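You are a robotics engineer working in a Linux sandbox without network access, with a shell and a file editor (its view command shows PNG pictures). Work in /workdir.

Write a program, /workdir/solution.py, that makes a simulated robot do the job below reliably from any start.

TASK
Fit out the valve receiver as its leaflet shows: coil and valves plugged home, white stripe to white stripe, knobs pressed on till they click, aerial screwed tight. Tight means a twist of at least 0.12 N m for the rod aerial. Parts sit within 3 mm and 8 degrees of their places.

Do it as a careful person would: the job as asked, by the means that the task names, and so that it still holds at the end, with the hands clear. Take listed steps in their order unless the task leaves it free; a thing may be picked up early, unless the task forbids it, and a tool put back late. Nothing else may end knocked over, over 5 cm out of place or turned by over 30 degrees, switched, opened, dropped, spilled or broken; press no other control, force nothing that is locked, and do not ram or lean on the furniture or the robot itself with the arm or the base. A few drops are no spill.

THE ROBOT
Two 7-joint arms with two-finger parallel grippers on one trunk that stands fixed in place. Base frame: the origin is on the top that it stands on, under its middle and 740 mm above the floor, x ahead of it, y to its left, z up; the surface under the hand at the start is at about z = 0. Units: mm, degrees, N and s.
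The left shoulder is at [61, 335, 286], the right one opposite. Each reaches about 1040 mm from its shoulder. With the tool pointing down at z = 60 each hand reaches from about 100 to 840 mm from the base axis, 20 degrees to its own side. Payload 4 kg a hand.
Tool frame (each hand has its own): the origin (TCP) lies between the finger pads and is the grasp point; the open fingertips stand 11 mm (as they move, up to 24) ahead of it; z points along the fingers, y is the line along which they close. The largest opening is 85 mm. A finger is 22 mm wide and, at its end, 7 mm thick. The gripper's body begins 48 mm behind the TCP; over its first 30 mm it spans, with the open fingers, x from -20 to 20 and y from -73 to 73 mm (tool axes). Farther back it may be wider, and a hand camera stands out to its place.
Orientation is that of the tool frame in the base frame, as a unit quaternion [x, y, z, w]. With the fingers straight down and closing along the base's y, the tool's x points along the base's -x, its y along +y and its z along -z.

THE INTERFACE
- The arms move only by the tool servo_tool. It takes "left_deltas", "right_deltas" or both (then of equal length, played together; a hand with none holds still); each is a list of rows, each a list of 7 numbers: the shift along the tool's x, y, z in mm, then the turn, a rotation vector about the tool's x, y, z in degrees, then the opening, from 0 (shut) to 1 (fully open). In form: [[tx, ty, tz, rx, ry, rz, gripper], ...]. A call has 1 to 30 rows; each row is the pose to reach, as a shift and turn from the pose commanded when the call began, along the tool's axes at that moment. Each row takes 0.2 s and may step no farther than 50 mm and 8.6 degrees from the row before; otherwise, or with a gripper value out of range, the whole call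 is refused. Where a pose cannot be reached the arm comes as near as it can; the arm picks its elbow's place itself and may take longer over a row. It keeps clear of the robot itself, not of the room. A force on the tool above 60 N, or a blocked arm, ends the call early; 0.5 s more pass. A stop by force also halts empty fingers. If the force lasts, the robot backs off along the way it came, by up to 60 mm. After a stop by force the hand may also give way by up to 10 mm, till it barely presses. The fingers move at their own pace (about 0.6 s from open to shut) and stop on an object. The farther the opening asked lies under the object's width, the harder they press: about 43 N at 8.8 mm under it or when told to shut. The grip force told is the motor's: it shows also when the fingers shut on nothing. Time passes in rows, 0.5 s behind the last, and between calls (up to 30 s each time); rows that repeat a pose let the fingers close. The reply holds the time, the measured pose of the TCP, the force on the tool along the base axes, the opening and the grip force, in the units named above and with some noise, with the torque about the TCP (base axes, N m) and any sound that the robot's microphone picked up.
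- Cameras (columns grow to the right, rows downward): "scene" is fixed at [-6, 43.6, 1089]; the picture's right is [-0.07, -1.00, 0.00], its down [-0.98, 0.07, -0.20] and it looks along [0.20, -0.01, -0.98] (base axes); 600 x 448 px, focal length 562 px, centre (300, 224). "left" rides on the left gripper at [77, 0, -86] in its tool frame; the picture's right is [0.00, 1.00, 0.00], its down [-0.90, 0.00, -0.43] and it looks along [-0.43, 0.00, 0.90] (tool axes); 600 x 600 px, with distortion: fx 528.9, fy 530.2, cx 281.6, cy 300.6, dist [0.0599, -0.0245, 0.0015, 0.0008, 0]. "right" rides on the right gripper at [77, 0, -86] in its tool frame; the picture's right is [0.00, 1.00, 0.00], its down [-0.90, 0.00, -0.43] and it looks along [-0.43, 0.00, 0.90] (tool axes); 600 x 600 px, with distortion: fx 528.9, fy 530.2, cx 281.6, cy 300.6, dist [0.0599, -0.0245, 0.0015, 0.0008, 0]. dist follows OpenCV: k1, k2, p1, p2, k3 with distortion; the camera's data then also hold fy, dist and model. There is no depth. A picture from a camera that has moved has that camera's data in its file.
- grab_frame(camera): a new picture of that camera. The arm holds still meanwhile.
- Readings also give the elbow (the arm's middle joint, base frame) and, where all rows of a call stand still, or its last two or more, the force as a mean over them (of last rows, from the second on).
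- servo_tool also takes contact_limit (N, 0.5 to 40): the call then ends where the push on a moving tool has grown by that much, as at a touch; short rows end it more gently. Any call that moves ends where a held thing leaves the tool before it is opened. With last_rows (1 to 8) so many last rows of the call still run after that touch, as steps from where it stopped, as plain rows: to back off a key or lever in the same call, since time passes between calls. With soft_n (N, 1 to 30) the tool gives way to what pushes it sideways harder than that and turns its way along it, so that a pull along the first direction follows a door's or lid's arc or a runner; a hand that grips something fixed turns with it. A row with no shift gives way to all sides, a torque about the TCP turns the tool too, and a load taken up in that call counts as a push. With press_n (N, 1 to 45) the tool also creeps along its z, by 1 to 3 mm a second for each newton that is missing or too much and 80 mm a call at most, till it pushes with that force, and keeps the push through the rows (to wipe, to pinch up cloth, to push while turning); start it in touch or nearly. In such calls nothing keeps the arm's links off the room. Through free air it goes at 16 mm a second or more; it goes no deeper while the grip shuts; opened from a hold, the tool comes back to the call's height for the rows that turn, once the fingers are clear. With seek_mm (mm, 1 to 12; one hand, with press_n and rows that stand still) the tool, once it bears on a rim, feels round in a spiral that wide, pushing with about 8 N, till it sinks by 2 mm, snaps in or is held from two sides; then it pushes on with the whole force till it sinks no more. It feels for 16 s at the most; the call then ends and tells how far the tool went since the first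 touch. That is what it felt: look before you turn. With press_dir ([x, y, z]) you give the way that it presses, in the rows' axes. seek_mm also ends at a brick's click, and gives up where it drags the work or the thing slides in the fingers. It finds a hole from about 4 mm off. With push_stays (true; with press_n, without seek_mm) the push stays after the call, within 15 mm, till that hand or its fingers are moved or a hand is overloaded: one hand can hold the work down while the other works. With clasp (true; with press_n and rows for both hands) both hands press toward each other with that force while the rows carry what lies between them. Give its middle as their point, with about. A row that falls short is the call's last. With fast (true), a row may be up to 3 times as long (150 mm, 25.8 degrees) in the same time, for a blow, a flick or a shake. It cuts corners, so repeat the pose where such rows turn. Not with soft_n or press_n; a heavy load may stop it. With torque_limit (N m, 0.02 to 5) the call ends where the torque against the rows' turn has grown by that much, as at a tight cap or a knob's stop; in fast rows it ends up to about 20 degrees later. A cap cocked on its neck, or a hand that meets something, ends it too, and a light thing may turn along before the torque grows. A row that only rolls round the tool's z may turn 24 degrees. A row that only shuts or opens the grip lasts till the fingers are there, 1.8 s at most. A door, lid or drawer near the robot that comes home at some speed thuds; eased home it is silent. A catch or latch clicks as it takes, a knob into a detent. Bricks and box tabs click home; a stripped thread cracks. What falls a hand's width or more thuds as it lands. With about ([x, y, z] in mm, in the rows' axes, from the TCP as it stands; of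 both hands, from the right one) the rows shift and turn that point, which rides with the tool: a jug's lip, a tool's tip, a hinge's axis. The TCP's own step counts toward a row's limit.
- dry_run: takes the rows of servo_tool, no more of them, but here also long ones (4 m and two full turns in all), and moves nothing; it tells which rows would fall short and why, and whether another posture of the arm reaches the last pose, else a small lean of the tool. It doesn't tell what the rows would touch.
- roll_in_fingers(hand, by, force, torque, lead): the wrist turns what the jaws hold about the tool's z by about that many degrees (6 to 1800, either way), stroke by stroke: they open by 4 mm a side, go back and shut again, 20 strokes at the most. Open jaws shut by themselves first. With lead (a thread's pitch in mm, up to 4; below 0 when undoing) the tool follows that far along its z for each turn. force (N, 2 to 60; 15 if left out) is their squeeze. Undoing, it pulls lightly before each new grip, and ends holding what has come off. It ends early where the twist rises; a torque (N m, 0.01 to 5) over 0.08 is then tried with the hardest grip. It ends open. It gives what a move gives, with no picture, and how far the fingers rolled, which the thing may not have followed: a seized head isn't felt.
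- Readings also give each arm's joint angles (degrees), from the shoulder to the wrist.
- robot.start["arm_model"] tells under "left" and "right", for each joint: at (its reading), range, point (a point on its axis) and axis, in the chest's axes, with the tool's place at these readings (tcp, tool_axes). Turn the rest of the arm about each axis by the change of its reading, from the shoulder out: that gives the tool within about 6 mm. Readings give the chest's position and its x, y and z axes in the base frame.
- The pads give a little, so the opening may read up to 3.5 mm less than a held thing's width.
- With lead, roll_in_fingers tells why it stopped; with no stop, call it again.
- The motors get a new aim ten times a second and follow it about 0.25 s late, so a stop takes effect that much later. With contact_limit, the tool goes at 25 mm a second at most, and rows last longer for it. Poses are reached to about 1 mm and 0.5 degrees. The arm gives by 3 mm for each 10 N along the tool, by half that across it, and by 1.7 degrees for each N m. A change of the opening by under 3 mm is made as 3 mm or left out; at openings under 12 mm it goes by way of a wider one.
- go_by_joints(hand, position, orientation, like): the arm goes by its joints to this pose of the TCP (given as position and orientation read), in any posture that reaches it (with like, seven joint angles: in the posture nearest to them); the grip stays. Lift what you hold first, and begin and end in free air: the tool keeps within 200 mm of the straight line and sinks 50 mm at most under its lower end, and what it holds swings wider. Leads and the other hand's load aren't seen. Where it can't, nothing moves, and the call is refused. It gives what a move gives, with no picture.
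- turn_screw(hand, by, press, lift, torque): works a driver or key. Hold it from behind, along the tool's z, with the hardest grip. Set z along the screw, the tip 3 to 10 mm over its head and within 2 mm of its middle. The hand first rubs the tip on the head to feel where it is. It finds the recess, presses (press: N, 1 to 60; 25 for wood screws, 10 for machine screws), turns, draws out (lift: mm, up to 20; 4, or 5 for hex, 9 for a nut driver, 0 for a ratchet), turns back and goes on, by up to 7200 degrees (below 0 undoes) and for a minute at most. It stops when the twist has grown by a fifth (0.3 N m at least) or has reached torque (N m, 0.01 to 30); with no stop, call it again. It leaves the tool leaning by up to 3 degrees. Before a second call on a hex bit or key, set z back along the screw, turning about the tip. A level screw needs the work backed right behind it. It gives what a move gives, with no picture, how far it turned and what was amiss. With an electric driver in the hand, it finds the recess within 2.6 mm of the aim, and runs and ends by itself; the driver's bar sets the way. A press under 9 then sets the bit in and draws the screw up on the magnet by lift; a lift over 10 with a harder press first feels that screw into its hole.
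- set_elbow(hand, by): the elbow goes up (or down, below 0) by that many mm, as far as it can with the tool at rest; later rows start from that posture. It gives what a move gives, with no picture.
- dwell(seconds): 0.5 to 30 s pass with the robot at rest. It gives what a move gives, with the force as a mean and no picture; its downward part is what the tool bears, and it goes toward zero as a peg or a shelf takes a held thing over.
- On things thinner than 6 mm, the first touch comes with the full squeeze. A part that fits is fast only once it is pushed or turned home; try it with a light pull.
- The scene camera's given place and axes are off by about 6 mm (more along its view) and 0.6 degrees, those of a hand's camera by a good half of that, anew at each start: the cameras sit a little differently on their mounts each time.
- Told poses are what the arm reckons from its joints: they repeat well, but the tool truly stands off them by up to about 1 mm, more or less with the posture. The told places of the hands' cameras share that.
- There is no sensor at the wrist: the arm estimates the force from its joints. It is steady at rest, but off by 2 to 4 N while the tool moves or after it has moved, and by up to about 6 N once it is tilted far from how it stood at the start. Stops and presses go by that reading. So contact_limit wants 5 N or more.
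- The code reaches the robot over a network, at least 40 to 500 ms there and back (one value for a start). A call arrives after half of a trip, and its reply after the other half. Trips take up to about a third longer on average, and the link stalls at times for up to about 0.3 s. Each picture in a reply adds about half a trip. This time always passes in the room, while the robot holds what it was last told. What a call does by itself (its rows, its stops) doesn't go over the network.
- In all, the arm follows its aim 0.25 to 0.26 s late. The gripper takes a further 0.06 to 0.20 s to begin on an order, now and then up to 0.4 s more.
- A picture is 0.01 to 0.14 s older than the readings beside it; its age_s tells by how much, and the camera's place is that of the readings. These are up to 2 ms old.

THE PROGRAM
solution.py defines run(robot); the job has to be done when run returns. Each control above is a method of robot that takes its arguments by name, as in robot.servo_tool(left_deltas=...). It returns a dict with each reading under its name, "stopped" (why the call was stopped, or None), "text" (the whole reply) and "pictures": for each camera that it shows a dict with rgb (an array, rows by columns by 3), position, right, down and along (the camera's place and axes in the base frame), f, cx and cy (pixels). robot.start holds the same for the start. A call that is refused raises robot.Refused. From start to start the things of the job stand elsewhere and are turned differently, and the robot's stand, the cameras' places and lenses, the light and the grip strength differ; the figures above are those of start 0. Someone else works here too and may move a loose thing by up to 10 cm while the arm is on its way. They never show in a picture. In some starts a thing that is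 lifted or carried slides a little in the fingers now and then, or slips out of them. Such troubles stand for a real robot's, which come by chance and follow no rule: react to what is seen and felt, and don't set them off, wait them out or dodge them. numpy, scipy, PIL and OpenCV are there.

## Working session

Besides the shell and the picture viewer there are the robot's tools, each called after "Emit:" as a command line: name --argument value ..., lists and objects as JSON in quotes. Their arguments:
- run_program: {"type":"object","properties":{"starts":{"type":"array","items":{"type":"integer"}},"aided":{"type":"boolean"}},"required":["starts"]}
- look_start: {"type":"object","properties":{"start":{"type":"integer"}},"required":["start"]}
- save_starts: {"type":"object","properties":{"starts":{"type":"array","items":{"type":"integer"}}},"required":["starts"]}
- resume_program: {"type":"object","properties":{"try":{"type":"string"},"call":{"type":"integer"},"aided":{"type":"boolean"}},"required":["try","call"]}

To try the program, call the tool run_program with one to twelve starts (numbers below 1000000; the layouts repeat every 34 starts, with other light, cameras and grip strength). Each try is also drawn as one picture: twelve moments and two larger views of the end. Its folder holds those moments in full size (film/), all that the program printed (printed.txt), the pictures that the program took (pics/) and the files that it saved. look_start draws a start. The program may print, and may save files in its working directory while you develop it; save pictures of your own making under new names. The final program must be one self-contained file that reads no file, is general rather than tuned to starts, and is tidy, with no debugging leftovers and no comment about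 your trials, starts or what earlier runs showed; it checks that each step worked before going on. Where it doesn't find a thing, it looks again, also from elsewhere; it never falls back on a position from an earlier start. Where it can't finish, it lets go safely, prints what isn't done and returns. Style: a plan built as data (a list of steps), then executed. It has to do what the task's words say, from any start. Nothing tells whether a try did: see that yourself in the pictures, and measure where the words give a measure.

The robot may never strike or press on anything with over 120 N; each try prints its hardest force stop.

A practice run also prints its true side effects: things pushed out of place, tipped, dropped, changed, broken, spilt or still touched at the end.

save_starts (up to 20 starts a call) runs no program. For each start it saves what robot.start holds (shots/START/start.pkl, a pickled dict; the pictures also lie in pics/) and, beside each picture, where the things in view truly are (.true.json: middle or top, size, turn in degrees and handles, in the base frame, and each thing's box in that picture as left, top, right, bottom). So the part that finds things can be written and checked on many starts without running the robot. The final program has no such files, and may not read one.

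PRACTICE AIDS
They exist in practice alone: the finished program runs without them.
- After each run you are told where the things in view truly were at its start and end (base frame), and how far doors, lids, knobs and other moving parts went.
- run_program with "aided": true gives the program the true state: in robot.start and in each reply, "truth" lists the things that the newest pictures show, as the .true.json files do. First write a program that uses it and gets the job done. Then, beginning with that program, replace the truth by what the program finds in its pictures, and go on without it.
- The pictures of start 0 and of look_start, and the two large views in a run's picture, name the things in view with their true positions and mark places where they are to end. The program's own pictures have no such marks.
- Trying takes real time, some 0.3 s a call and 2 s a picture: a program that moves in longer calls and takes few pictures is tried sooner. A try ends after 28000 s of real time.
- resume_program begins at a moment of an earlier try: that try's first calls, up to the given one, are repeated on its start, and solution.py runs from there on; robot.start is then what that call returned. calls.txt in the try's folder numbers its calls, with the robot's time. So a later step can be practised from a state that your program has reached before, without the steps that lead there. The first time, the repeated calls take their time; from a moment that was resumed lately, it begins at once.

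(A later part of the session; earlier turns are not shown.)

```bash
cd /workdir && cat dev/s6_hand.py dev/s7_grasp.py
```

```text
# ---------------------------------------------------------------------------------------------
# Moving a hand
# ---------------------------------------------------------------------------------------------

CRUISE = 220.0  # above everything that stands on the table
SWIVELS = (0, 25, -25, 50, -50, 75, -75)
BERTH = 20.0  # what the robot's own guard keeps between the arms
GIVE = 0.3  # mm by which the arm gives for each newton


def aimed(eye, along, up):
    """The tool's pose at which its camera stands at the eye and looks along a direction."""
    return frame(eye, along, np.cross(along, up)) @ inverse(CAMERA)


class Hand:
    """One arm with its gripper, its camera and what it holds."""

    def __init__(self, robot, side, scene):
        self.robot, self.side, self.scene = robot, side, scene
        self.arm = Arm(robot.start["arm_model"][side], np.array(robot.start["chest position"]))
        self.sign = 1 if side == "left" else -1
        self.other, self.mount, self.opening, self.snapped = None, np.eye(4), FULL_OPENING, False
        self.part, self.hold = None, None  # what it holds, and that thing's pose in the tool's frame
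        self.read(robot.start)
        self.aim = self.pose  # the pose last commanded

    def read(self, reply):
        self.pose = pose(reply[f"{self.side}_position"],
                         Rotation.from_quat(reply[f"{self.side}_orientation"]).as_matrix())
        self.joints, self.force = np.array(reply[f"{self.side}_joint angles"]), np.array(reply[f"{self.side}_force"])
        self.width, self.twist = reply[f"{self.side}_grip_width"], reply[f"{self.side}_ft_torque"][2]

    def command(self, name, **arguments):
        """Give the robot an order, and notice what is heard and what has left the fingers."""
        try:
            reply = getattr(self.robot, name)(**arguments)
        except self.robot.Refused as refusal:
            raise Refusal(f"the {self.side} arm refused a move: {refusal}") from refusal
        self.read(reply)
        self.other.read(reply)
        self.aim = self.pose
        self.snapped |= any(sound in reply["text"].partition("heard:")[2] for sound in ("snap", "click"))
        for hand in (self, self.other):
            if hand.part and hand.width < 0.5 * hand.part.width(hand.part.crown, hand.part.crown + 30):
                part, hand.part = hand.part, None
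                raise Trouble(f"the {part.name} slipped out of the {hand.side} hand")
        return reply

    def look(self):
        view = View(self.side, self.robot.grab_frame(camera=self.side)["pictures"][self.side], self.mount)
        other = self.other
        return view.behind(moved(finger_solids(self.width), self.pose) + other.arm.links(other.joints)
                           + moved(finger_solids(other.width) + PALM, other.pose))

    def past_load(self, view):
        """The view with the held part hiding what lies behind it."""
        return view.behind(moved(self.part.solids, self.pose @ self.hold) if self.part else [])

    def carried(self, view):
        """The view as it stands to the tool."""
        return view.at(inverse(self.pose) @ view.pose)

    # Its shape among the other things

    def solids(self):
        """What the other hand has to keep clear of."""
        load = moved(self.part.solids, self.hold) if self.part else []
        return (self.arm.base() + self.arm.links(self.joints, BERTH)
                + moved(finger_solids(self.width) + PALM + load, self.pose))

    def body(self):
        """The balls that move with the tool, in its frame."""
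        rows = hand_balls(round(self.width))
        return np.vstack([rows, placed(self.part.balls, self.hold)]) if self.part else rows

    def beyond_own_arm(self):
        return self.scene.solids() + MAST + self.other.solids()

    def surroundings(self):
        return self.beyond_own_arm() + self.arm.base()

    def links_gap(self, joints, solids):
        return clearance(balls(self.arm.links(joints)), solids, 10)

    def posture(self, goals, solids):
        """Joint angles for the first of the goals from which the arm can go on through the others, or None."""
        for swivel in SWIVELS:
            joints = first = self.arm.posture(goals[0], swivel)
            for goal in goals[1:]:
                if self.arm.allows(joints):
                    joints = self.arm.follow(goal, joints) if self.arm.reaches(goal) else None
            if self.arm.allows(joints) and all(self.links_gap(end, solids) > 5 for end in (first, joints)):
                return first
        return None

    def can_pass(self, goals):
        """Whether the arm can go through the goals while the other one waits somewhere."""
        other, fixed = self.other, self.scene.solids() + MAST + self.other.arm.base()
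        return self.posture(goals, fixed) is not None and any(
            self.posture(goals, fixed + other.solids_at(rest, BERTH)) is not None for rest in other.rests())

    def raised(self, place, height=CRUISE):
        """The pose straight above, at which the hand and its load are no lower than the height."""
        rows = placed(self.body(), place)
        return shift(z=max(0.0, height - (rows[:, 2] - rows[:, 3]).min())) @ place

    def rests(self):
        """Poses in which the hand can wait beside the board, the usual one first."""
        board, side = (shift(340), 330) if self.scene.board is None else (self.scene.board, 420)
        places = apply(board, [(x, side * self.sign, z) for x, z in ((-10, 330), (170, 330), (170, 450), (-130, 450))])
        return [pointing_down(place, self.arm.outward(place)) for place in places]

    def solids_at(self, place, berth=BERTH / 2):
        """The hand and the arm's links as they would be at a pose."""
        joints = self.arm.posture(place)
        links = [] if joints is None else self.arm.links(joints, berth)
        return links + moved(finger_solids(FULL_OPENING) + PALM, place)

    # Long ways, by the joints

    def free_between(self, start, end):
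        """Whether the arm can go evenly by its joints from one posture to another."""
        steps = np.linspace(start, end, 3 + int(np.abs(end - start)[:6].max() / 2 + abs(end[6] - start[6]) / 10))
        tools = [self.arm.forward(joints)[0] for joints in steps]
        gaps, solids = clearance(placed(self.body(), tools), self.surroundings(), 20), self.beyond_own_arm()
        least = min(5, self.links_gap(start, solids) - 2)
        return (gaps.min() > min(gaps[0], gaps[-1], 20) - 2
                and all(self.links_gap(joints, solids) > least for joints in steps[3::4]))

    def route(self, stops, onward):
        """Postures for the stops if the way through them is free, else None."""
        postures, solids = [self.joints], self.beyond_own_arm()
        for stop in stops:
            joints = self.posture([stop, *onward] if stop is stops[-1] else [stop], solids)
            if joints is None or not self.free_between(postures[-1], joints):
                return None
            postures.append(joints)
        return postures[1:]

    def guard_allows(self, goal):
        """Ask the robot whether some posture of the arm reaches the pose."""
        way = inverse(self.aim) @ goal
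        row = [*map(float, np.r_[way[:3, 3], rotation_vector(way)]), self.opening / FULL_OPENING]
        return "no clear posture" not in self.robot.dry_run(**{f"{self.side}_deltas": [row]})["text"]

    def swing(self, goal, joints):
        """Go by the joints to a pose, a wide turn in two halves."""
        change = np.abs(joints - self.joints).max()
        if change > 170:
            halfway = (joints + self.joints) / 2
            self.swing(self.arm.forward(halfway)[0], halfway)
        if change > 1.5:
            self.command("go_by_joints", hand=self.side, position=goal[:3, 3].tolist(), like=joints.tolist(),
                         orientation=Rotation.from_matrix(goal[:3, :3]).as_quat().tolist())
            self.keep_aim(goal)

    def ways(self, goal):
        """Lists of stops on the way to a pose, the shortest first."""
        yield []
        tops = [(self.raised(self.pose, height), self.raised(goal, height)) for height in (CRUISE, CRUISE + 60)]
        for here, there in tops:
            yield from ([there], [here], [here, there])
        places = [(400, 100 * self.sign, 360), (330, -50 * self.sign, 420)]
        for via in [pointing_down(place, self.arm.outward(place)) for place in places] + self.rests():
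            for here, there in tops:
                yield from ([via], [here, via], [via, there], [here, via, there])

    def travel(self, goal, onward=()):
        """Go through free air to a pose from which the onward ones can be reached, over the top if need be."""
        for way in self.ways(goal) if self.posture([goal, *onward], self.beyond_own_arm()) is not None else ():
            postures = self.route(way + [goal], onward)
            if postures is not None:
                with contextlib.suppress(Refusal):
                    for stop, joints in zip(way + [goal], postures):
                        self.swing(stop, joints)
                    return self.settle(goal)
                if not self.guard_allows(goal):
                    break
        raise Trouble(f"the {self.side} arm finds no free way")

    def park(self, goals=()):
        """Wait at the side, leaving room for the other hand to go to its goals."""
        rests = self.rests()
        if goals:
            needed = balls([solid for goal in goals for solid in self.other.solids_at(goal)])
            rests.sort(key=lambda rest: -clearance(needed, self.solids_at(rest), 40.0))
        if apart(self.pose, rests[0])[0] > 20:
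            self.travel(rests[0])

    # Short ways, in straight lines

    def keep_aim(self, aim):
        if max(apart(self.pose, aim)) < 1.4:
            self.aim = aim

    def rows(self, rows, **options):
        """Play rows of shifts and turns; returns whether they were stopped."""
        rows = [[*map(float, row), self.opening / FULL_OPENING] for row in rows]
        return bool(self.command("servo_tool", **{f"{self.side}_deltas": rows}, **options)["stopped"])

    def slide(self, goal, step=35.0, **options):
        """Go straight towards a pose, by so many mm in each row; returns whether the hand was stopped."""
        start, way = self.aim, inverse(self.aim) @ goal
        distance, angle = apart(start, goal)
        count = min(29, max(1, math.ceil(distance / step), math.ceil(angle / 6)))
        shares = np.r_[np.arange(1, count + 1) / count, 1]
        stopped = self.rows(shares[:, None] * np.r_[way[:3, 3], rotation_vector(way)], **options)
        gone = (inverse(start) @ self.pose)[:3, 3] @ way[:3, 3] / max(distance, 1) ** 2
        self.keep_aim(between(start, goal, gone) if stopped else goal)
        return stopped

    def settle(self, goal, step=35.0):
        """Go straight to a pose and make sure of being there."""
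        for _ in range(3):
            if max(apart(self.aim, goal)) < 0.05 or self.slide(goal, step):
                break
        if max(apart(self.pose, goal)) > 2.5:
            raise Trouble(f"the {self.side} hand did not get where it should")

    def touch_down(self, goal, step=5.0, force=6.0):
        """Go straight towards a pose till the same touch is felt twice; returns how far short of it the hand is."""
        for tries in range(5):
            before = self.pose
            if not self.slide(goal, step, contact_limit=force) or (tries and apart(before, self.pose)[0] < 2):
                break
        return apart(self.pose, goal)[0]

    def strain(self, goal, step):
        """Aim at a pose that the hand may be kept from reaching; returns whether it was stopped."""
        stopped = self.slide(goal, step)
        if not stopped:
            self.aim = goal
        return stopped

    def push(self, direction, force, reach):
        """Push ever harder till something snaps, the force is met or the reach is used up.

        The arm bends aside under the load, so the aim yields to what is felt across the push.
        """
        start = self.pose
        for _ in range(14):
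            missing, across = force + self.force @ direction, self.force - (self.force @ direction) * direction
            if self.snapped or missing < 2.5 or (self.pose - start)[:3, 3] @ direction > reach:
                return
            step = min(4.0, GIVE * missing) * direction + GIVE / 2 * across * (np.linalg.norm(across) > 3.5)
            if self.strain(pose(step) @ self.aim, 1.5):
                return

    def ease_off(self, direction):
        lead = (self.aim - self.pose)[:3, 3] @ direction
        if lead > 1:
            self.strain(pose((1 - lead) * direction) @ self.aim, 4.0)

    def press_along(self, move, force):
        """From a touch below the fingertips, press on with a force and move sideways."""
        self.strain(shift(z=-GIVE * force) @ self.aim, 1.0)
        self.slide(pose(move) @ self.aim, 2.0)

    def feel_for_hole(self, direction):
        self.rows(np.zeros((6, 6)), press_n=14, seek_mm=4, press_dir=(direction @ self.pose[:3, :3]).tolist())

    def withdraw(self, back=60.0):
        """Back out along the fingers if there is little room, and rise above the things on the table."""
        if back and clearance(placed(self.body(), self.pose), self.surroundings()) < 25:
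            self.slide(self.aim @ shift(z=-back))
        if apart(self.aim, self.raised(self.aim))[0] > 1:
            self.slide(self.raised(self.aim))

    # The fingers

    def set_jaws(self, opening):
        opening, aim = min(opening, FULL_OPENING), self.aim
        if opening != self.opening:
            self.opening = opening
            self.rows(np.zeros((1, 6)))
            self.aim = aim

    def grip(self, part, place, width):
        """Shut the fingers on a part that should be so wide between them."""
        self.set_jaws(0)
        if not max(3, width - 6) < self.width < width + 4:
            self.set_jaws(width + 14)
            raise Trouble(f"the {self.side} hand did not get hold of the {part.name}")
        self.part, self.hold = part, inverse(self.pose) @ place
        height, centred = self.held_at(), (1, 0, 1)
        self.hold = frame(apply(self.hold, height * UP) * centred, self.hold[:3, 2] * centred,
                          self.hold[:3, 0]) @ shift(z=-height)

    def held_at(self):
        """The height on the held part that is nearest to the pads."""
        return apply(inverse(self.hold), (0, 0, fingertip(self.width) - 11))[2]

    def holds_from_above(self):
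        return self.hold[2, 2] < -0.8

    def release(self, spare=12.0):
        self.part = None
        self.set_jaws(self.width + spare)


# ---------------------------------------------------------------------------------------------
# Choosing where and how to hold
# ---------------------------------------------------------------------------------------------

APPROACH = 60.0
SHOVE_GAP = 7.0  # between a part's end and the fingers that come down beside it
STAGE = np.array([350.0, 0.0, 275.0])  # where the hands meet


@dataclass
class Grasp:
    hand: Hand
    tool: np.ndarray
    width: float
    opening: float
    cost: float
    shove: np.ndarray = None  # where set, the shut fingertips only make this move against the part
    rolls: bool = False  # whether they then press on its back, and not against its end

    def above(self):
        """Where the straight approach along the fingers begins."""
        return self.tool @ shift(z=-APPROACH)

    def hover(self):
        return shift(z=max(30.0, CRUISE + 25 - self.above()[2, 3])) @ self.above()

    def stops(self):
        return [self.hover(), self.above(), self.tool]

    def way(self):
        """Poses that the hand passes as it comes down and as it lifts the part."""
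        return ([between(self.tool, self.above(), share) for share in (0.15, 0.3, 0.6, 1)]
                + [between(self.above(), self.hover(), share) for share in (0.25, 0.5, 1)]
                + [shift(z=rise) @ self.tool for rise in (12, 25, 50, 100)])


def grip_pose(height, azimuth, pitch, depth, width):
    """The tool's pose on a part: from above at pitch 0, from the side at 90, the tips so deep past its axis."""
    return shift(z=height) @ turn(z=azimuth) @ turn(y=180 + pitch) @ shift(z=depth - fingertip(width))


def crown_grip(part, azimuth, pitch=0.0):
    width = part.width(part.crown, part.crown + 37)
    return grip_pose(part.crown + 8, azimuth, pitch, 8, width), width


def side_grip(part, height, roll, lean, side, depth):
    width = part.width(height - 11, height + 11)
    return grip_pose(height, roll + 180 * side, (90 + lean) * (1 - 2 * side), depth, width), width


def grips_on(part, place, anywhere):
    """Ways to hold a resting part: their awkwardness, the tool's pose and the width between the pads."""
    if not lying(place):
        place = place if upright(place) else part.turned_over(place)
        for azimuth, pitch, rise in itertools.product(range(0, 360, 15), (0, 8, -8, 16, -16, 24, -24), (0, 3, 6)):
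            grip, width = crown_grip(part, azimuth, pitch)
            yield abs(pitch) / 2 + 2 * rise, place @ shift(z=rise) @ grip, width
        return
    place = frame(place[:3, 3], place[:3, 2], UP)
    heights = np.arange(6, part.length - 12, 12) if anywhere else part.waist + np.array([0, -4, 3])
    for height, roll, lean, side, depth in itertools.product(heights, (0, 12, -12, 24, -24, 36, -36),
                                                             (0, 12, -12, 24, -24, 36, -36), (0, 1), (10, 7, 4)):
        grip, width = side_grip(part, height, roll, lean, side, depth)
        off = abs(height - part.middle) / 10 if anywhere else abs(height - part.waist) / 3
        yield off + (abs(roll) + abs(lean)) / 6 + (10 - depth) / 2 + (1 - side), place @ grip, width


def crowding(gap, wanted):
    """The cost of having less room than is wanted; without end where there is none."""
    return np.where(gap > 0.7, 30 * np.clip(1 - gap / wanted, 0, 1) ** 2, np.inf)


def detour(hand, tool, before):
    """Prefers the nearer arm, and a grasp like the one that a hand is already set for."""
    reach = (np.linalg.norm(tool[:3, 3] - hand.arm.shoulder) / 170) ** 2
    if before is None:
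        return reach
    return reach + (min(8.0, sum(apart(before.tool, tool)) / 8) if hand is before.hand else 14.0)


def first_feasible(grasps, things, failed):
    """The least awkward of the grasps that has not failed yet and that its arm can make, or None."""
    best = None
    for grasp in grasps:
        grasp.cost += 4 * sum(other.hand is grasp.hand for other in failed)
    for grasp in sorted(grasps, key=lambda grasp: grasp.cost)[:600]:
        if best and grasp.cost > best.cost:
            break
        if any(other.hand is grasp.hand and max(apart(other.tool, grasp.tool)) < 13 for other in failed):
            continue
        grasp.cost += crowding(clearance(placed(hand_balls(round(grasp.opening)), grasp.way()), things, 10).min(), 8.0)
        if grasp.cost < (best.cost if best else np.inf) and grasp.hand.can_pass(grasp.stops()):
            best = grasp
    return best


def things_around(part, hand):
    return hand.scene.obstacles(part) + MAST + hand.arm.base() + hand.other.arm.base()


def best_grasp(part, place, hands, anywhere, failed, before):
    """The best grasp on a loose part that one of the hands can make with room to spare, or None."""
    floor, things = TABLE + moved(BOARD_SOLIDS[:1], hands[0].scene.board), things_around(part, hands[0])
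    grips, grasps = list(grips_on(part, place, anywhere)), []
    for width in {grip[2] for grip in grips}:
        costs, tools, _ = map(np.array, zip(*(grip for grip in grips if grip[2] == width)))
        costs = costs + crowding(clearance(placed(hand_balls(round(width)), tools), floor, 4), 3.0)
        costs = costs + crowding(clearance(placed(balls(PALM), tools), moved(part.solids, place), 6), 5.0)
        tools, costs = tools[costs < np.inf], costs[costs < np.inf]
        for spare in (20, 13, 8) if len(tools) else ():
            body = placed(hand_balls(round(width + spare)), tools)
            totals = (costs + 60 / spare + crowding(clearance(body, things, 10), 8.0)
                      + crowding(clearance(body, floor, 4), 2.0))
            grasps += [Grasp(hand, tool, width, width + spare, total + detour(hand, tool, before))
                       for hand in hands for tool, total, near in zip(tools, totals, hand.arm.reaches(tools))
                       if near and total < np.inf]
    return first_feasible(grasps, things, failed)


def freeing_move(part, place, way, hands, things):
    """How far a lying part should go along a direction to give the fingers room, and the room that it gives."""
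    distances = np.arange(0, 91, 6.0)
    places = np.array([pose(distance * way) @ place for distance in distances])
    gaps = clearance(placed(part.balls, places), things, 10)
    free = np.minimum.accumulate(gaps) > min(gaps[0], 0) - 1.5
    grips, widths = zip(*(side_grip(part, part.waist, roll, lean, side, 10)
                          for roll, lean, side in itertools.product((0, 12, -12), (0, 24, -24), (0, 1))))
    tools = places[free, None] @ np.array(grips)
    rooms = clearance(placed(hand_balls(round(widths[0] + 13)), tools), things, 12)
    rooms = np.where(np.any([hand.arm.reaches(tools) for hand in hands], 0), rooms, -30).max(1)
    best = np.argmax(rooms - distances[free] / 20)
    return distances[best] * (rooms[best] > rooms[0] + 2), rooms[best]


def shoves_on(part, place, way, distance, half):
    """Ways to move a lying part with fingertips that are twice half long: awkwardness, their place and their move."""
    along = way @ place[:3, 2]
    if abs(along) > 0.5:
        rows = placed(part.balls, place)
        end = apply(place, part.length * (along < 0) * UP)
        tips = end + way * ((rows[:, :3] @ way).min() - end @ way - half - SHOVE_GAP)
        yield distance / 10, np.r_[tips[:2], max(end[2] - 5, rows[:, 2].min() + 4)], distance + SHOVE_GAP
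        return
    for height, ahead in itertools.product(range(12, round(part.length) - 18, 10), (-3, 3)):
        top, rolled = apply(place, (part.width(height - 8, height + 8) / 2, 0, height)), min(half - ahead, distance)
        yield 4 * distance / rolled + abs(height - part.middle) / 5, top + ahead * way, 2 * rolled


def best_shove(part, place, hands, failed, before):
    """The best way to move a lying part that is hemmed in out into the open, or None."""
    things, place, grasps = things_around(part, hands[0]), frame(place[:3, 3], place[:3, 2], UP), []
    for axis, sense in itertools.product((1, 2), (1, -1)):
        way = sense * unit(place[:3, axis] * (1, 1, 0))
        distance, room = freeing_move(part, place, way, hands, things)
        leans = [(0, 0), (14, 0), (-14, 0), (0, 14), (0, -14)] if distance else []
        for yaw, lean in itertools.product(range(0, 360, 90), leans):
            for cost, tips, move in shoves_on(part, place, way, distance, 7 if yaw % 180 else 11):
                tool = frame(tips, -UP, way) @ turn(z=yaw) @ turn(*lean) @ shift(z=-fingertip(0))
                passed = [pose(share * move * way) @ tool for share in (0, 0.5, 1)]
                gap = clearance(placed(hand_balls(0), passed), things, 6).min()
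                cost += 0.7 * (12 - room) + 3 * any(lean) + crowding(gap, 5.0)
                grasps += [Grasp(hand, tool, 0, 0, cost + detour(hand, tool, before), move * way, axis == 1)
                           for hand in hands if cost < np.inf and hand.arm.reaches(np.array(passed)).all()]
    return first_feasible(grasps, things, failed)


def meetings(giver):
    """Poses of the giver at which the two hands would stand in a V, the held part's crown towards the taker."""
    fingers, crown = inverse(giver.hold)[:3, 2], -UP
    down = fingers + crown if lying(giver.hold) else inverse(giver.hold)[:3, :3] @ (-1, giver.sign, 0)
    part_v = frame(giver.held_at() * UP, fingers - crown, down)
    for swing, lean in sorted(itertools.product((0, 15, -15), repeat=2), key=lambda pair: np.abs(pair).sum()):
        stage_v = frame(STAGE, (0, -giver.sign, 0), -UP) @ turn(x=swing) @ turn(y=lean)
        yield stage_v @ inverse(part_v) @ inverse(giver.hold)


def taking(giver, giver_pose, facing=(1, 0, 0)):
    """The best grasp on the crown of the part that the giver holds at this pose, or None."""
    taker, part, place = giver.other, giver.part, giver_pose @ giver.hold
    hand, solids = moved(finger_solids(giver.width) + PALM, giver_pose), giver.scene.solids() + MAST
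    grasps = []
    for azimuth in range(0, 360, 15):
        grip, width = crown_grip(part, azimuth)
        grasp = Grasp(taker, place @ grip, width, width + 24, 0)
        way = [grasp.tool @ shift(z=-back) for back in (0, 15, 30, 60)]
        gap = min(clearance(placed(hand_balls(round(opening)), way), hand + solids, 20).min()
                  for opening in (width, grasp.opening))
        grasp.cost = crowding(gap, 15.0) + angle_between(grasp.tool[:3, 0], facing) / 10
        grasps.append(grasp)
    return next((grasp for grasp in sorted(grasps, key=lambda grasp: grasp.cost) if grasp.cost < np.inf
                 and taker.posture([grasp.tool @ shift(z=-part.length - 15), grasp.tool], solids) is not None), None)


def roomiest(hand, tools, opening, part, height):
    """The tool's pose at a part's place that has the most room and that the arm reaches from so high above."""
    scene = hand.scene
    others = scene.part_solids(part) + moved(LEAFLET_SOLIDS, scene.leaflet) + MAST + hand.arm.base()

    def awkwardness(tool):
        way = [shift(z=rise) @ tool for rise in (0, 15, 30, 60, 90)]
        gap = clearance(placed(hand_balls(round(opening)), way), others, 15).min()
        return 30 * (1 - gap / 15) + angle_between(tool[:3, 0], heading(hand.arm.outward(tool[:3, 3]))) / 40

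    for tool in sorted(tools, key=awkwardness):
        if hand.posture([shift(z=height) @ tool, tool], hand.beyond_own_arm()) is not None:
            return tool
    raise Trouble(f"the {hand.side} arm does not reach the place of the {part.name}")


def upright_over(hand, part, height, opening):
    """The tool's pose on the axis of a part in its place, the fingertips at a height on it."""
    tips = hand.scene.seat(part) @ shift(z=height + fingertip(opening))
    return roomiest(hand, [tips @ turn(z=yaw) @ turn(y=180) for yaw in range(0, 360, 15)], opening + 12, part, 50)


def spot_for(hand):
    """The tool's pose for laying the held part on a free spot of the board, or standing it if held lengthwise."""
    part, scene, choices = hand.part, hand.scene, []
    back = -inverse(hand.hold)[:3, 2]
    rest = inverse(frame((0, 0, 0), back * (1, 1, 0), UP)) if lying(hand.hold) else turn(x=180 * (back[2] < 0))
    rest = shift(*-apply(rest, part.middle * UP)[:2]) @ rest
    rest = shift(z=BOARD_TOP - (placed(part.balls, rest) @ (0, 0, 1, -1)).min()) @ rest
    body = np.vstack([hand.body()[::3], hand_balls(round(hand.width + 20))[::3],
                      placed(balls([box((-38, -38, 5), (38, 38, 20), 7)]), hand.hold)])
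    things = scene.obstacles() + MAST + hand.arm.base() + hand.other.solids()
    for x, y in itertools.product(range(-125, 126, 25), range(-330, 331, 30)):
        tools = np.array([scene.board @ shift(x, y) @ turn(z=yaw) @ rest @ inverse(hand.hold)
                          for yaw in range(0, 360, 45)])
        gaps = clearance(placed(body, tools), things, 30)
        choices += [(abs(x) / 40 + abs(y) / 30 - gap, tool) for gap, tool in zip(gaps, tools)
                    if gap > 3 and hand.arm.reaches(tool)]
    for _, tool in sorted(choices, key=lambda choice: choice[0]):
        if hand.posture([hand.raised(tool), tool], hand.beyond_own_arm()) is not None:
            return tool
    raise Trouble(f"there is no free spot for the {part.name}")
```

```bash
cd /workdir && head -c 29000 dev/s8_job.py
```

```text
# ---------------------------------------------------------------------------------------------
# The job
# ---------------------------------------------------------------------------------------------

SEARCH_ORDER = [RED, ORANGE_KNOB, COIL, AERIAL, GOLD, CREAM_KNOB, SILVER, CLEAR]  # the plainest first
SURVEY = [("left", 310), ("right", -450), ("right", -200), ("left", 50)]  # which camera looks from which y
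OUTLOOKS = [(340, 0), (400, 20), (400, -15)]  # from which x, and how many degrees back towards the robot
LINE_UP = 100.0  # how far above its place a part is brought first
MISSED = 10.5  # a part that stands prouder than this has missed its holes or its shaft
ENTERED = 7.5  # below this it has found them
STANDS = 6.0  # below this it stands by itself
ROLL_TWIST = 0.17  # N m at which the aerial has run down its thread
TEST_TWIST = 0.15  # N m, a quarter more than counts as tight


def glimpse(part, hold, view):
    """The fit of a held part in one view of the hand's own camera."""
    return fit(part, hold, [view], (2, 2, 2, 2, 2, 0))


class Job:
    def __init__(self, robot):
        self.scene = Scene()
        self.left, self.right = self.hands = [Hand(robot, side, self.scene) for side in ("left", "right")]
        self.left.other, self.right.other = self.right, self.left
        self.failed_grasps, self.overview, self.doubts = [], [], collections.Counter()

    # Looking

    def look_over_table(self, x, lean):
        """Pictures of the whole table from high above."""
        views = []
        for side, y in SURVEY:
            hand = getattr(self, side)
            if abs(y - hand.other.pose[1, 3]) < 330:
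                hand.other.park()
            hand.travel(aimed((x, y, 500), turn(y=lean)[:3, :3] @ -UP, (1, 0, 0)))
            if not hand.part:
                hand.set_jaws(FULL_OPENING)
            views.append(hand.past_load(hand.look()))
        return views

    def find_receiver(self):
        for outlook in OUTLOOKS:
            self.overview = self.look_over_table(*outlook)
            if self.scene.find_board(self.overview) and self.scene.find_cabinet(self.overview):
                return
        raise Trouble("the receiver is not to be seen")

    def calibrate(self):
        """Find how each camera sits on its hand, by turning the hand over the cabinet."""
        scene, views, slack = self.scene, [], (3, 3, 1.5, 1, 1, 1)
        for hand in self.hands:
            hand.other.park()
            middle, own = np.r_[scene.cabinet[:2, 3], CRUISE + 30], []
            for swing in sorted((-110, 0, 110), key=lambda swing: swing * hand.sign):
                hand.travel(pointing_down(middle, hand.arm.outward(middle) + swing))
                own.append(hand.look())
            own = self.remount({hand.side: scene.camera_offset(own)}, own)
            found = scene.fit_cabinet(scene.cabinet, own, slack, (3, 0.4), (3, 2, 1, 0.5))
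            if found.support < OUTLINE_SEEN:
                hand.mount = np.eye(4)
                self.find_receiver()
                raise Trouble(f"the {hand.side} camera does not show the cabinet where it should")
            scene.cabinet = found.pose
            views += self.remount(found.mounts, own)
        found = scene.fit_cabinet(scene.cabinet, views + self.overview, slack, (3, 0.4), (2, 1, 0.5, 0.3))
        if found.support >= OUTLINE_SEEN:
            scene.cabinet = found.pose
            self.remount(found.mounts, [])

    def remount(self, mounts, views):
        """Correct the cameras' places on the hands, and the views that were taken with them."""
        for side, mount in mounts.items():
            getattr(self, side).mount = getattr(self, side).mount @ mount
        self.overview, views = ([view.at(view.pose @ mounts.get(view.camera, np.eye(4))) for view in group]
                                for group in (self.overview, views))
        return views

    def find_parts(self):
        self.scene.find_board(self.overview)
        missing = [part for part in SEARCH_ORDER if not self.scene.find(part, self.overview)]
        if missing:
            views = self.look_over_table(*OUTLOOKS[1])
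            for part in missing:
                self.scene.find(part, views)

    def find_again(self, part):
        """Look over the table from one outlook after another, till the part shows plainly."""
        scene, all_views = self.scene, []
        for outlook, needed in zip(OUTLOOKS, (PART_PLAIN, PART_PLAIN, -math.inf)):
            views = self.look_over_table(*outlook)
            all_views += views
            if not scene.confirm_cabinet(views):
                scene.find_cabinet(views)
            for other in SEARCH_ORDER:
                if other in scene.loose and max(scene.in_sight(other, view) for view in views) > 0.6:
                    if not scene.confirm(other, views):
                        del scene.loose[other]
                if other is not part and other not in scene.seated and other not in scene.loose:
                    scene.find(other, views)
            if any(scene.find(part, group, (BOARD_TOP, CABINET_TOP + PANEL), needed) for group in (views, all_views)):
                return
        raise Trouble(f"the {part.name} is not to be seen")

    def look_twice(self, hand, place, onward=()):
        """Pictures from beside a pose and from the pose itself, so that depth can be told."""
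        sides = [pose(80 * unit(way * place[:3, axis] * (1, 1, 0))) @ place for axis in (1, 0) for way in (1, -1)]
        sides = [side for side in sides if clearance(placed(hand.body(), side), hand.surroundings()) > 15
                 and hand.posture([side, place], hand.beyond_own_arm()) is not None]
        views = []
        for side in sides:
            with contextlib.suppress(Trouble):
                hand.travel(side, [place])
                views.append(hand.look())
                break
        hand.travel(place, onward)
        return views + [hand.look()]

    # Getting hold of a part

    def holder(self, part):
        return next((hand for hand in self.hands if hand.part is part), None)

    def fitters(self, part):
        """The hands that reach the part's place."""
        tools = np.array([pointing_down(apply(self.scene.seat(part), (part.crown + rise) * UP))
                          for rise in (15, 25 + LINE_UP)])
        return [hand for hand in self.hands if hand.arm.reaches(tools).all()] or self.hands

    def choose_grasp(self, part, before=None):
        """A grasp from which the part can go on to its place, or else one to move it into the open with."""
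        place, failed = self.scene.loose[part], self.failed_grasps
        pickers = [hand if upright(place) else hand.other for hand in self.fitters(part)]
        choices = [(best_grasp(part, place, pickers, False, failed, before), 0)]
        if choices[0][0] is None or choices[0][0].cost > 40:
            choices.append((best_grasp(part, place, self.hands, True, failed, before), 20))
            choices.append((best_shove(part, place, self.hands, failed, before) if lying(place) else None, 30))
        choices = [(grasp.cost + bother, grasp) for grasp, bother in choices if grasp]
        if not choices:
            failed.clear()
            self.scene.doubt(part)
            raise Trouble(f"there is no room to take hold of the {part.name}")
        return min(choices, key=lambda choice: choice[0])[1]

    def see_closely(self, part, views):
        """Bring what is in sight up to date, and make sure of the part."""
        scene = self.scene
        if scene.gone_from(part, views[-1]):
            del views[:-1]
        scene.refresh(views)
        if not scene.confirm(part, views) and not scene.find(part, views):
            scene.doubt(part)
            raise Trouble(f"the {part.name} is not where it was")

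    def close_in(self, part):
        """Bring a hand to just above the part, looking on the way; returns the grasp."""
        grasp = self.choose_grasp(part)

        def stands(views):
            """Plan the grasp afresh; tells whether it has stayed much the same."""
            nonlocal grasp
            self.see_closely(part, views)
            before, grasp = grasp, self.choose_grasp(part, grasp)
            return grasp.hand is before.hand and max(apart(before.tool, grasp.tool)) < 30

        for _ in range(12):
            hand = grasp.hand
            hand.other.park([grasp.hover(), grasp.tool])
            hand.set_jaws(grasp.opening)
            self.failed_grasps.append(grasp)
            if not all(hand.guard_allows(goal) for goal in grasp.stops()):
                grasp = self.choose_grasp(part)
                continue
            views = self.look_twice(hand, grasp.hover(), [grasp.above(), grasp.tool])
            self.failed_grasps.pop()
            if stands(views):
                hand.set_jaws(grasp.opening)
                hand.settle(grasp.hover())
                hand.settle(grasp.above())
                if stands(views + [hand.look()]):
                    return grasp
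                hand.withdraw(0)
        raise Trouble(f"the {part.name} keeps turning up elsewhere")

    def pick_up(self, part):
        """Lift a loose part, or shove it aside where the fingers have no room yet."""
        scene = self.scene
        if part not in scene.loose:
            self.find_again(part)
        grasp = self.close_in(part)
        hand = grasp.hand
        self.failed_grasps.append(grasp)
        hand.set_jaws(grasp.opening)
        hand.settle(grasp.above())
        if grasp.rolls:
            hand.settle(shift(z=15) @ grasp.tool)
            hand.touch_down(shift(z=-5) @ grasp.tool, 1.5, 5.0)
            hand.press_along(grasp.shove, 8.0)
            scene.loose[part] = pose(grasp.shove / 2) @ scene.loose[part]
        elif hand.touch_down(grasp.tool, force=8) > 3:
            raise Trouble(f"something is in the way of the fingers at the {part.name}")
        elif grasp.shove is not None:
            hand.touch_down(pose(grasp.shove) @ grasp.tool, 3.0, 5.0)
            hand.slide(pose(-SHOVE_GAP * unit(grasp.shove)) @ hand.aim, 4.0)
            scene.loose[part] = pose((hand.pose - grasp.tool)[:3, 3] * (1, 1, 0)) @ scene.loose[part]
        else:
            try:
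                hand.grip(part, scene.loose[part], grasp.width)
            except Trouble:
                scene.doubt(part)
                raise
            del scene.loose[part], scene.letdowns[part][:]
        self.failed_grasps.clear()
        hand.slide(shift(z=25) @ hand.aim, 8)
        hand.withdraw(0)

    def put_down(self, hand):
        part = hand.part
        hand.other.park()
        tool = spot_for(hand)
        hand.travel(hand.raised(tool), [tool])
        hand.settle(shift(z=35) @ tool)
        hand.touch_down(shift(z=-8) @ tool, 2.0, 5.0)
        self.scene.loose[part] = hand.pose @ hand.hold
        hand.release(20)
        hand.withdraw()

    def check_hold(self, hand, views, loose=(0.0, 0.0)):
        """Bring the part's pose in the hand up to date from views taken at the hand's present pose."""
        part, views = hand.part, [hand.carried(view) for view in views]
        pads = shift(z=fingertip(hand.width) - 11)
        best = None
        for slid, swung in [(0, 0), (0, 12), (0, -12), (8, 0), (-8, 0), (0, 25), (0, -25), (16, 0), (-16, 0)]:
            guess = pads @ turn(y=swung) @ inverse(pads) @ hand.hold @ shift(z=slid)
            found = fit(part, guess, views, (2, 2, 3, 3, 3, 0), loose)
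            if best is None or found.support > best.support + 0.03:
                best = found
        if best.support < 0.25:
            raise Trouble(f"the {part.name} does not show in the {hand.side} hand")
        hand.hold = right_way_round(part, best.pose, views)

    def hand_over(self, giver):
        """The other hand takes the part by its crown."""
        taker, part = giver.other, giver.part
        self.check_hold(giver, [giver.look()])
        solids = self.scene.solids() + MAST
        meeting = next((place for place in meetings(giver) if clearance(placed(giver.body(), place), solids) > 10
                        and giver.posture([place], solids) is not None and taking(giver, place)), None)
        if meeting is None:
            return self.put_down(giver)
        taker.park()
        giver.travel(meeting)
        grasp = taking(giver, meeting)
        taker.set_jaws(grasp.opening)
        taker.travel(grasp.tool @ shift(z=part.crown - part.length - 25), [grasp.tool])
        self.check_hold(giver, [giver.look(), taker.look()], (0.7, 0.1))
        grasp = taking(giver, giver.pose, taker.pose[:3, 0])
        if grasp is None or apart(taker.pose, grasp.tool)[1] > 40:
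            raise Trouble(f"the {part.name} has shifted in the {giver.side} hand")
        taker.settle(grasp.tool @ shift(z=part.crown - part.length - 10))
        if taker.touch_down(grasp.tool, force=8) > 3:
            raise Trouble(f"something is in the way of the fingers at the {part.name}")
        taker.grip(part, giver.pose @ giver.hold, grasp.width)
        giver.release(30)
        giver.slide(giver.aim @ shift(z=-50))

    def fetch(self, part):
        """Get the part into a hand that holds it from above and reaches its place; returns that hand."""
        for _ in range(12):
            hand = self.holder(part)
            if hand is None:
                self.pick_up(part)
            elif hand.holds_from_above() and hand in self.fitters(part):
                return hand
            elif not hand.holds_from_above() and hand.held_at() < part.waist + 8 and hand.other in self.fitters(part):
                self.hand_over(hand)
            else:
                self.put_down(hand)
        raise Trouble(f"the {part.name} cannot be taken by its top")

    def inspect(self, hand):
        """Show the held part to the other camera from all sides, to find its foot and, on a valve, its stripe.

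        Returns how the part showed at the outset in the hand's own camera.
        """
        part, viewer, own, views = hand.part, hand.other, None, []
        show = frame(STAGE, (0, hand.sign, 1), (-1, 0, 0))
        shows = [show @ turn(z=spin) @ turn(y=180) @ shift(z=-hand.hold[2, 3]) for spin in (-135, -45, 45, 135)]
        if hand.joints[6] > 0:
            shows.reverse()
        if max(np.linalg.norm(each.pose[:3, 3] - STAGE) for each in self.hands) > 150:
            viewer.park()
            hand.travel(shows[0])
        viewer.set_jaws(FULL_OPENING)
        viewer.travel(frame(apply(show, (0, 0, -5)), (0, hand.sign, -1), -show[:3, 2]) @ shift(z=-62))
        for place in shows:
            hand.travel(place)
            own = own or hand.carried(hand.look())
            views.append(hand.carried(viewer.look()))
        found = best_of(fit(part, hand.hold @ shift(z=slid), views, (2, 2, 20, 3, 3, 0), (1.5, 0.3))
                        for slid in (0, -6, 6, -12))
        if found.support < 0.4:
            self.check_hold(hand, [hand.look(), viewer.look()], (0.7, 0.1))
            raise Trouble(f"the {part.name} has shifted in the {hand.side} hand")
        if part.kind == "valve":
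            azimuth = stripe_azimuth(found.pose, found.views)
            if azimuth is None:
                raise Trouble(f"the stripe of the {part.name} does not show")
            plain, keyed = found, dataclasses.replace(part, keyed=True)
            found = fit(keyed, plain.pose @ turn(z=azimuth + 90), plain.views, (1, 1, 1, 1, 1, 3), (1.0, 0.2),
                        (1.0, 0.6, 0.35))
            if found.support < plain.support - 0.04:
                raise Trouble(f"the pins of the {part.name} do not go with its stripe")
        hand.hold = found.pose
        return glimpse(part, hand.hold, own)

    # Putting a part in its place

    def check_slip(self, hand, view, before):
        """Make sure that the part's foot still shows where it did at its inspection."""
        now = glimpse(hand.part, before.pose, hand.carried(view))
        old, new = (found.views[0].sees(found.pose[None, :3, 3])[0] for found in (before, now))
        moved_by = np.linalg.norm(new - old)
        if (moved_by > 2.3 or now.support < 0.5 * before.support) and self.doubts[hand.part] < 3:
            self.doubts[hand.part] += 1
            raise Trouble(f"the {hand.part.name} has shifted in the {hand.side} hand")

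    def line_up(self, hand):
        """Bring the held part to just above its place; returns the tool's pose with the part at home."""
        part, scene, views = hand.part, self.scene, []
        inspected = None if part.kind == "knob" else self.inspect(hand)
        hand.other.park([pointing_down(apply(scene.seat(part), rise * UP)) for rise in (60, 60 + LINE_UP)])
        yaws = [0] if part.kind == "valve" else range(0, 360, 10)
        tools = [scene.seat(part) @ turn(z=yaw) @ inverse(hand.hold) for yaw in yaws]
        try:
            turned = inverse(scene.seat(part)) @ roomiest(hand, tools, hand.width + 12, part, LINE_UP) @ hand.hold
        except Trouble:
            self.put_down(hand)
            raise

        def tool(rise):
            return scene.seat(part) @ shift(z=rise) @ turned @ inverse(hand.hold)

        hand.travel(tool(LINE_UP), [tool(0)])
        for rise in (LINE_UP, 40):
            hand.settle(tool(rise))
            view, before = hand.look(), scene.cabinet
            if inspected:
                self.check_slip(hand, view, inspected)
            else:
                self.check_hold(hand, [view])
            if not hand.holds_from_above():
                raise Trouble(f"the {part.name} is the wrong way up in the {hand.side} hand")
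            views.append(hand.past_load(view))
            if not scene.confirm_cabinet(views) or apart(before, scene.cabinet)[0] > 8:
                hand.withdraw(0)
                self.find_receiver()
                raise Trouble("the cabinet is not where it was")
        hand.settle(tool(24))
        return tool(0)

    def standing_proud(self, hand):
        return (inverse(self.scene.seat(hand.part)) @ hand.pose @ hand.hold)[2, 3]

    def bear_down(self, hand, forces, reach):
        """Push into the cabinet with one force after another till something snaps, then ease off.

        A cabinet that overhangs the board rocks under the load, and the hand has to go along with it.
        """
        scene, down = self.scene, -self.scene.cabinet[:3, 2]
        for force in forces:
            before = scene.cabinet
            hand.push(down, force, reach)
            if hand.snapped:
                break
            scene.confirm_cabinet([hand.past_load(hand.look())])
            if apart(before, scene.cabinet)[0] > SHIFTED:
                along = scene.cabinet @ inverse(before) @ hand.aim
                hand.strain(pose((hand.aim - along)[:3, 3] @ down * down) @ along, 2.0)
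        hand.ease_off(down)

    def let_go(self, hand):
        self.scene.seated.append(hand.part)
        hand.release()
        hand.slide(shift(z=30) @ hand.aim, 10)
        hand.withdraw(0)
        self.scene.confirm_cabinet([hand.look()])

    def push_home(self, part):
        """Plug in a valve or press on a knob."""
        hand = self.fetch(part)
        home = self.line_up(hand)
        hand.snapped = False
        hand.touch_down(home, 2.0)
        self.bear_down(hand, [14], self.standing_proud(hand) + 5)
        if not hand.snapped and self.standing_proud(hand) > ENTERED:
            hand.feel_for_hole(-self.scene.cabinet[:3, 2])
        if not hand.snapped and self.standing_proud(hand) < MISSED:
            self.bear_down(hand, [26, 34, 40], self.standing_proud(hand) + 5)
        if not hand.snapped:
            self.check_hold(hand, [hand.look()])
            if self.standing_proud(hand) > STANDS:
                hand.slide(shift(z=30) @ hand.aim, 8)
                raise Trouble(f"the {part.name} does not go into its place")
        self.let_go(hand)
        if not hand.snapped:
            self.press_down(hand, part)

    def press_down(self, hand, part):
        """Press a part that stands in its place home with the shut fingertips."""
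        scene = self.scene
        scene.seated.remove(part)
        scene.loose[part] = scene.seat(part) @ shift(z=3)
        tool = upright_over(hand, part, part.length, 0)
        hand.set_jaws(0)
        hand.travel(shift(z=50) @ tool, [tool])
        hand.settle(shift(z=20) @ tool)
        hand.touch_down(shift(z=-3) @ tool, 2.0)
        self.bear_down(hand, [14, 30, 44, 52], 10)
        proud = (inverse(scene.seat(part)) @ hand.pose)[2, 3] - fingertip(0) - part.length
        hand.slide(shift(z=30) @ hand.aim, 10)
        hand.withdraw(0)
        scene.confirm_cabinet([hand.look()])
        if not hand.snapped and abs(proud) > 1.8:
            raise Trouble(f"the {part.name} does not go home")
        del scene.loose[part]
        scene.seated.append(part)

    def set_on_stud(self, part):
        hand = self.fetch(part)
        hand.touch_down(self.line_up(hand), 1.5, 5.0)
        if not 2.5 < self.standing_proud(hand) < 9:
            hand.slide(shift(z=30) @ hand.aim, 8)
            raise Trouble(f"the {part.name} does not sit on its stud")
        self.scene.seated.append(part)
        hand.release(18)
        return hand

    def screw_on(self, part):
        if part in self.scene.seated:
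            hand = min(self.fitters(part), key=lambda hand: apart(hand.pose, self.scene.seat(part))[0])
        else:
            hand = self.set_on_stud(part)
        grip = upright_over(hand, part, part.crown, 7)
        hand.withdraw(0)
        hand.other.park()
        hand.set_jaws(25)
        hand.travel(shift(z=60) @ grip, [grip])
        try:
            self.run_down(hand, part, grip)
            self.tighten(hand, part, grip)
        finally:
            hand.set_jaws(25)
        hand.withdraw(0)

    def run_down(self, hand, part, grip):
        """Roll the aerial down its thread, turn by turn, till it stiffens."""
        for turns in range(10):
            hand.settle(shift(z=max(0, 5 - turns)) @ grip, 15)
            reply = hand.command("roll_in_fingers", hand=hand.side, by=360, force=30, torque=ROLL_TWIST, lead=1.0)
            hand.opening = hand.width
            if apart(hand.pose, grip)[1] > 100:
                hand.slide(hand.aim @ turn(z=math.copysign(90, hand.joints[6])))
            if "on nothing" in reply["text"]:
                self.scene.seated.remove(part)
                raise Trouble(f"the {part.name} is not on its stud")
            if turns >= 3 and (reply["strokes"] > 5 or "stopped" in reply["text"]):
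                return

    def tighten(self, hand, part, grip):
        """Turn the aerial on with the full grip till it keeps holding against the twist, then till the fingers slip."""
        def stroke(**options):
            hand.set_jaws(17)
            hand.settle(grip @ turn(z=-20))
            hand.set_jaws(0)
            if hand.width < 3:
                self.scene.seated.remove(part)
                raise Trouble(f"the {part.name} is not on its stud")
            return hand.slide(grip @ turn(z=20), **options)

        held = 0
        for _ in range(30):
            held = held + 1 if stroke(torque_limit=TEST_TWIST) else 0
            if held == 3:
                stroke()
                stroke()
                return
        raise Trouble(f"the {part.name} does not hold against {TEST_TWIST} N m")

    def clear_hands(self):
        for hand in self.hands:
            hand.withdraw()
        for hand in self.hands:
            hand.park()

    def recover(self, afresh):
        """Take the hands out of harm's way; to begin afresh, they put down what they hold."""
        for hand in sorted(self.hands, key=lambda hand: hand.part is not None):
            hand.withdraw(0 if hand.part else 60)
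        for hand in self.hands if afresh else ():
            if hand.part:
                self.put_down(hand)
            hand.park()


PLAN = [
    ("find the receiver", Job.find_receiver),
    ("calibrate the cameras", Job.calibrate),
    ("find the parts", Job.find_parts),
    ("plug in the green coil", Job.push_home, COIL),
    ("plug in the red valve", Job.push_home, RED),
    ("plug in the gold valve", Job.push_home, GOLD),
    ("plug in the silver valve", Job.push_home, SILVER),
    ("plug in the clear valve", Job.push_home, CLEAR),
    ("press on the cream knob", Job.push_home, CREAM_KNOB),
    ("press on the orange knob", Job.push_home, ORANGE_KNOB),
    ("screw on the aerial", Job.screw_on, AERIAL),
    ("take the hands clear", Job.clear_hands),
]
TRIES = 12


def attempt(job, action, *arguments):
    """Try a step till it has worked; returns whether it has."""
    for tries in range(1, TRIES + 1):
        try:
            action(job, *arguments)
            return True
        except Trouble as trouble:
            print(f"Trouble: {trouble}.")
            with contextlib.suppress(Trouble):
                job.recover(afresh=tries % 4 == 0)
    return False


def run(robot):
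    job = Job(robot)
    for done, (_, action, *arguments) in enumerate(PLAN):
        if not attempt(job, action, *arguments):
            with contextlib.suppress(Trouble):
                job.clear_hands()
            print("Not done: " + "; ".join(name for name, *_ in PLAN[done:]) + ".")
            return
    print("The receiver is fitted out.")
```

```bash
cd /workdir && tail -c +29001 dev/s8_job.py
```

```text
(no output)
```

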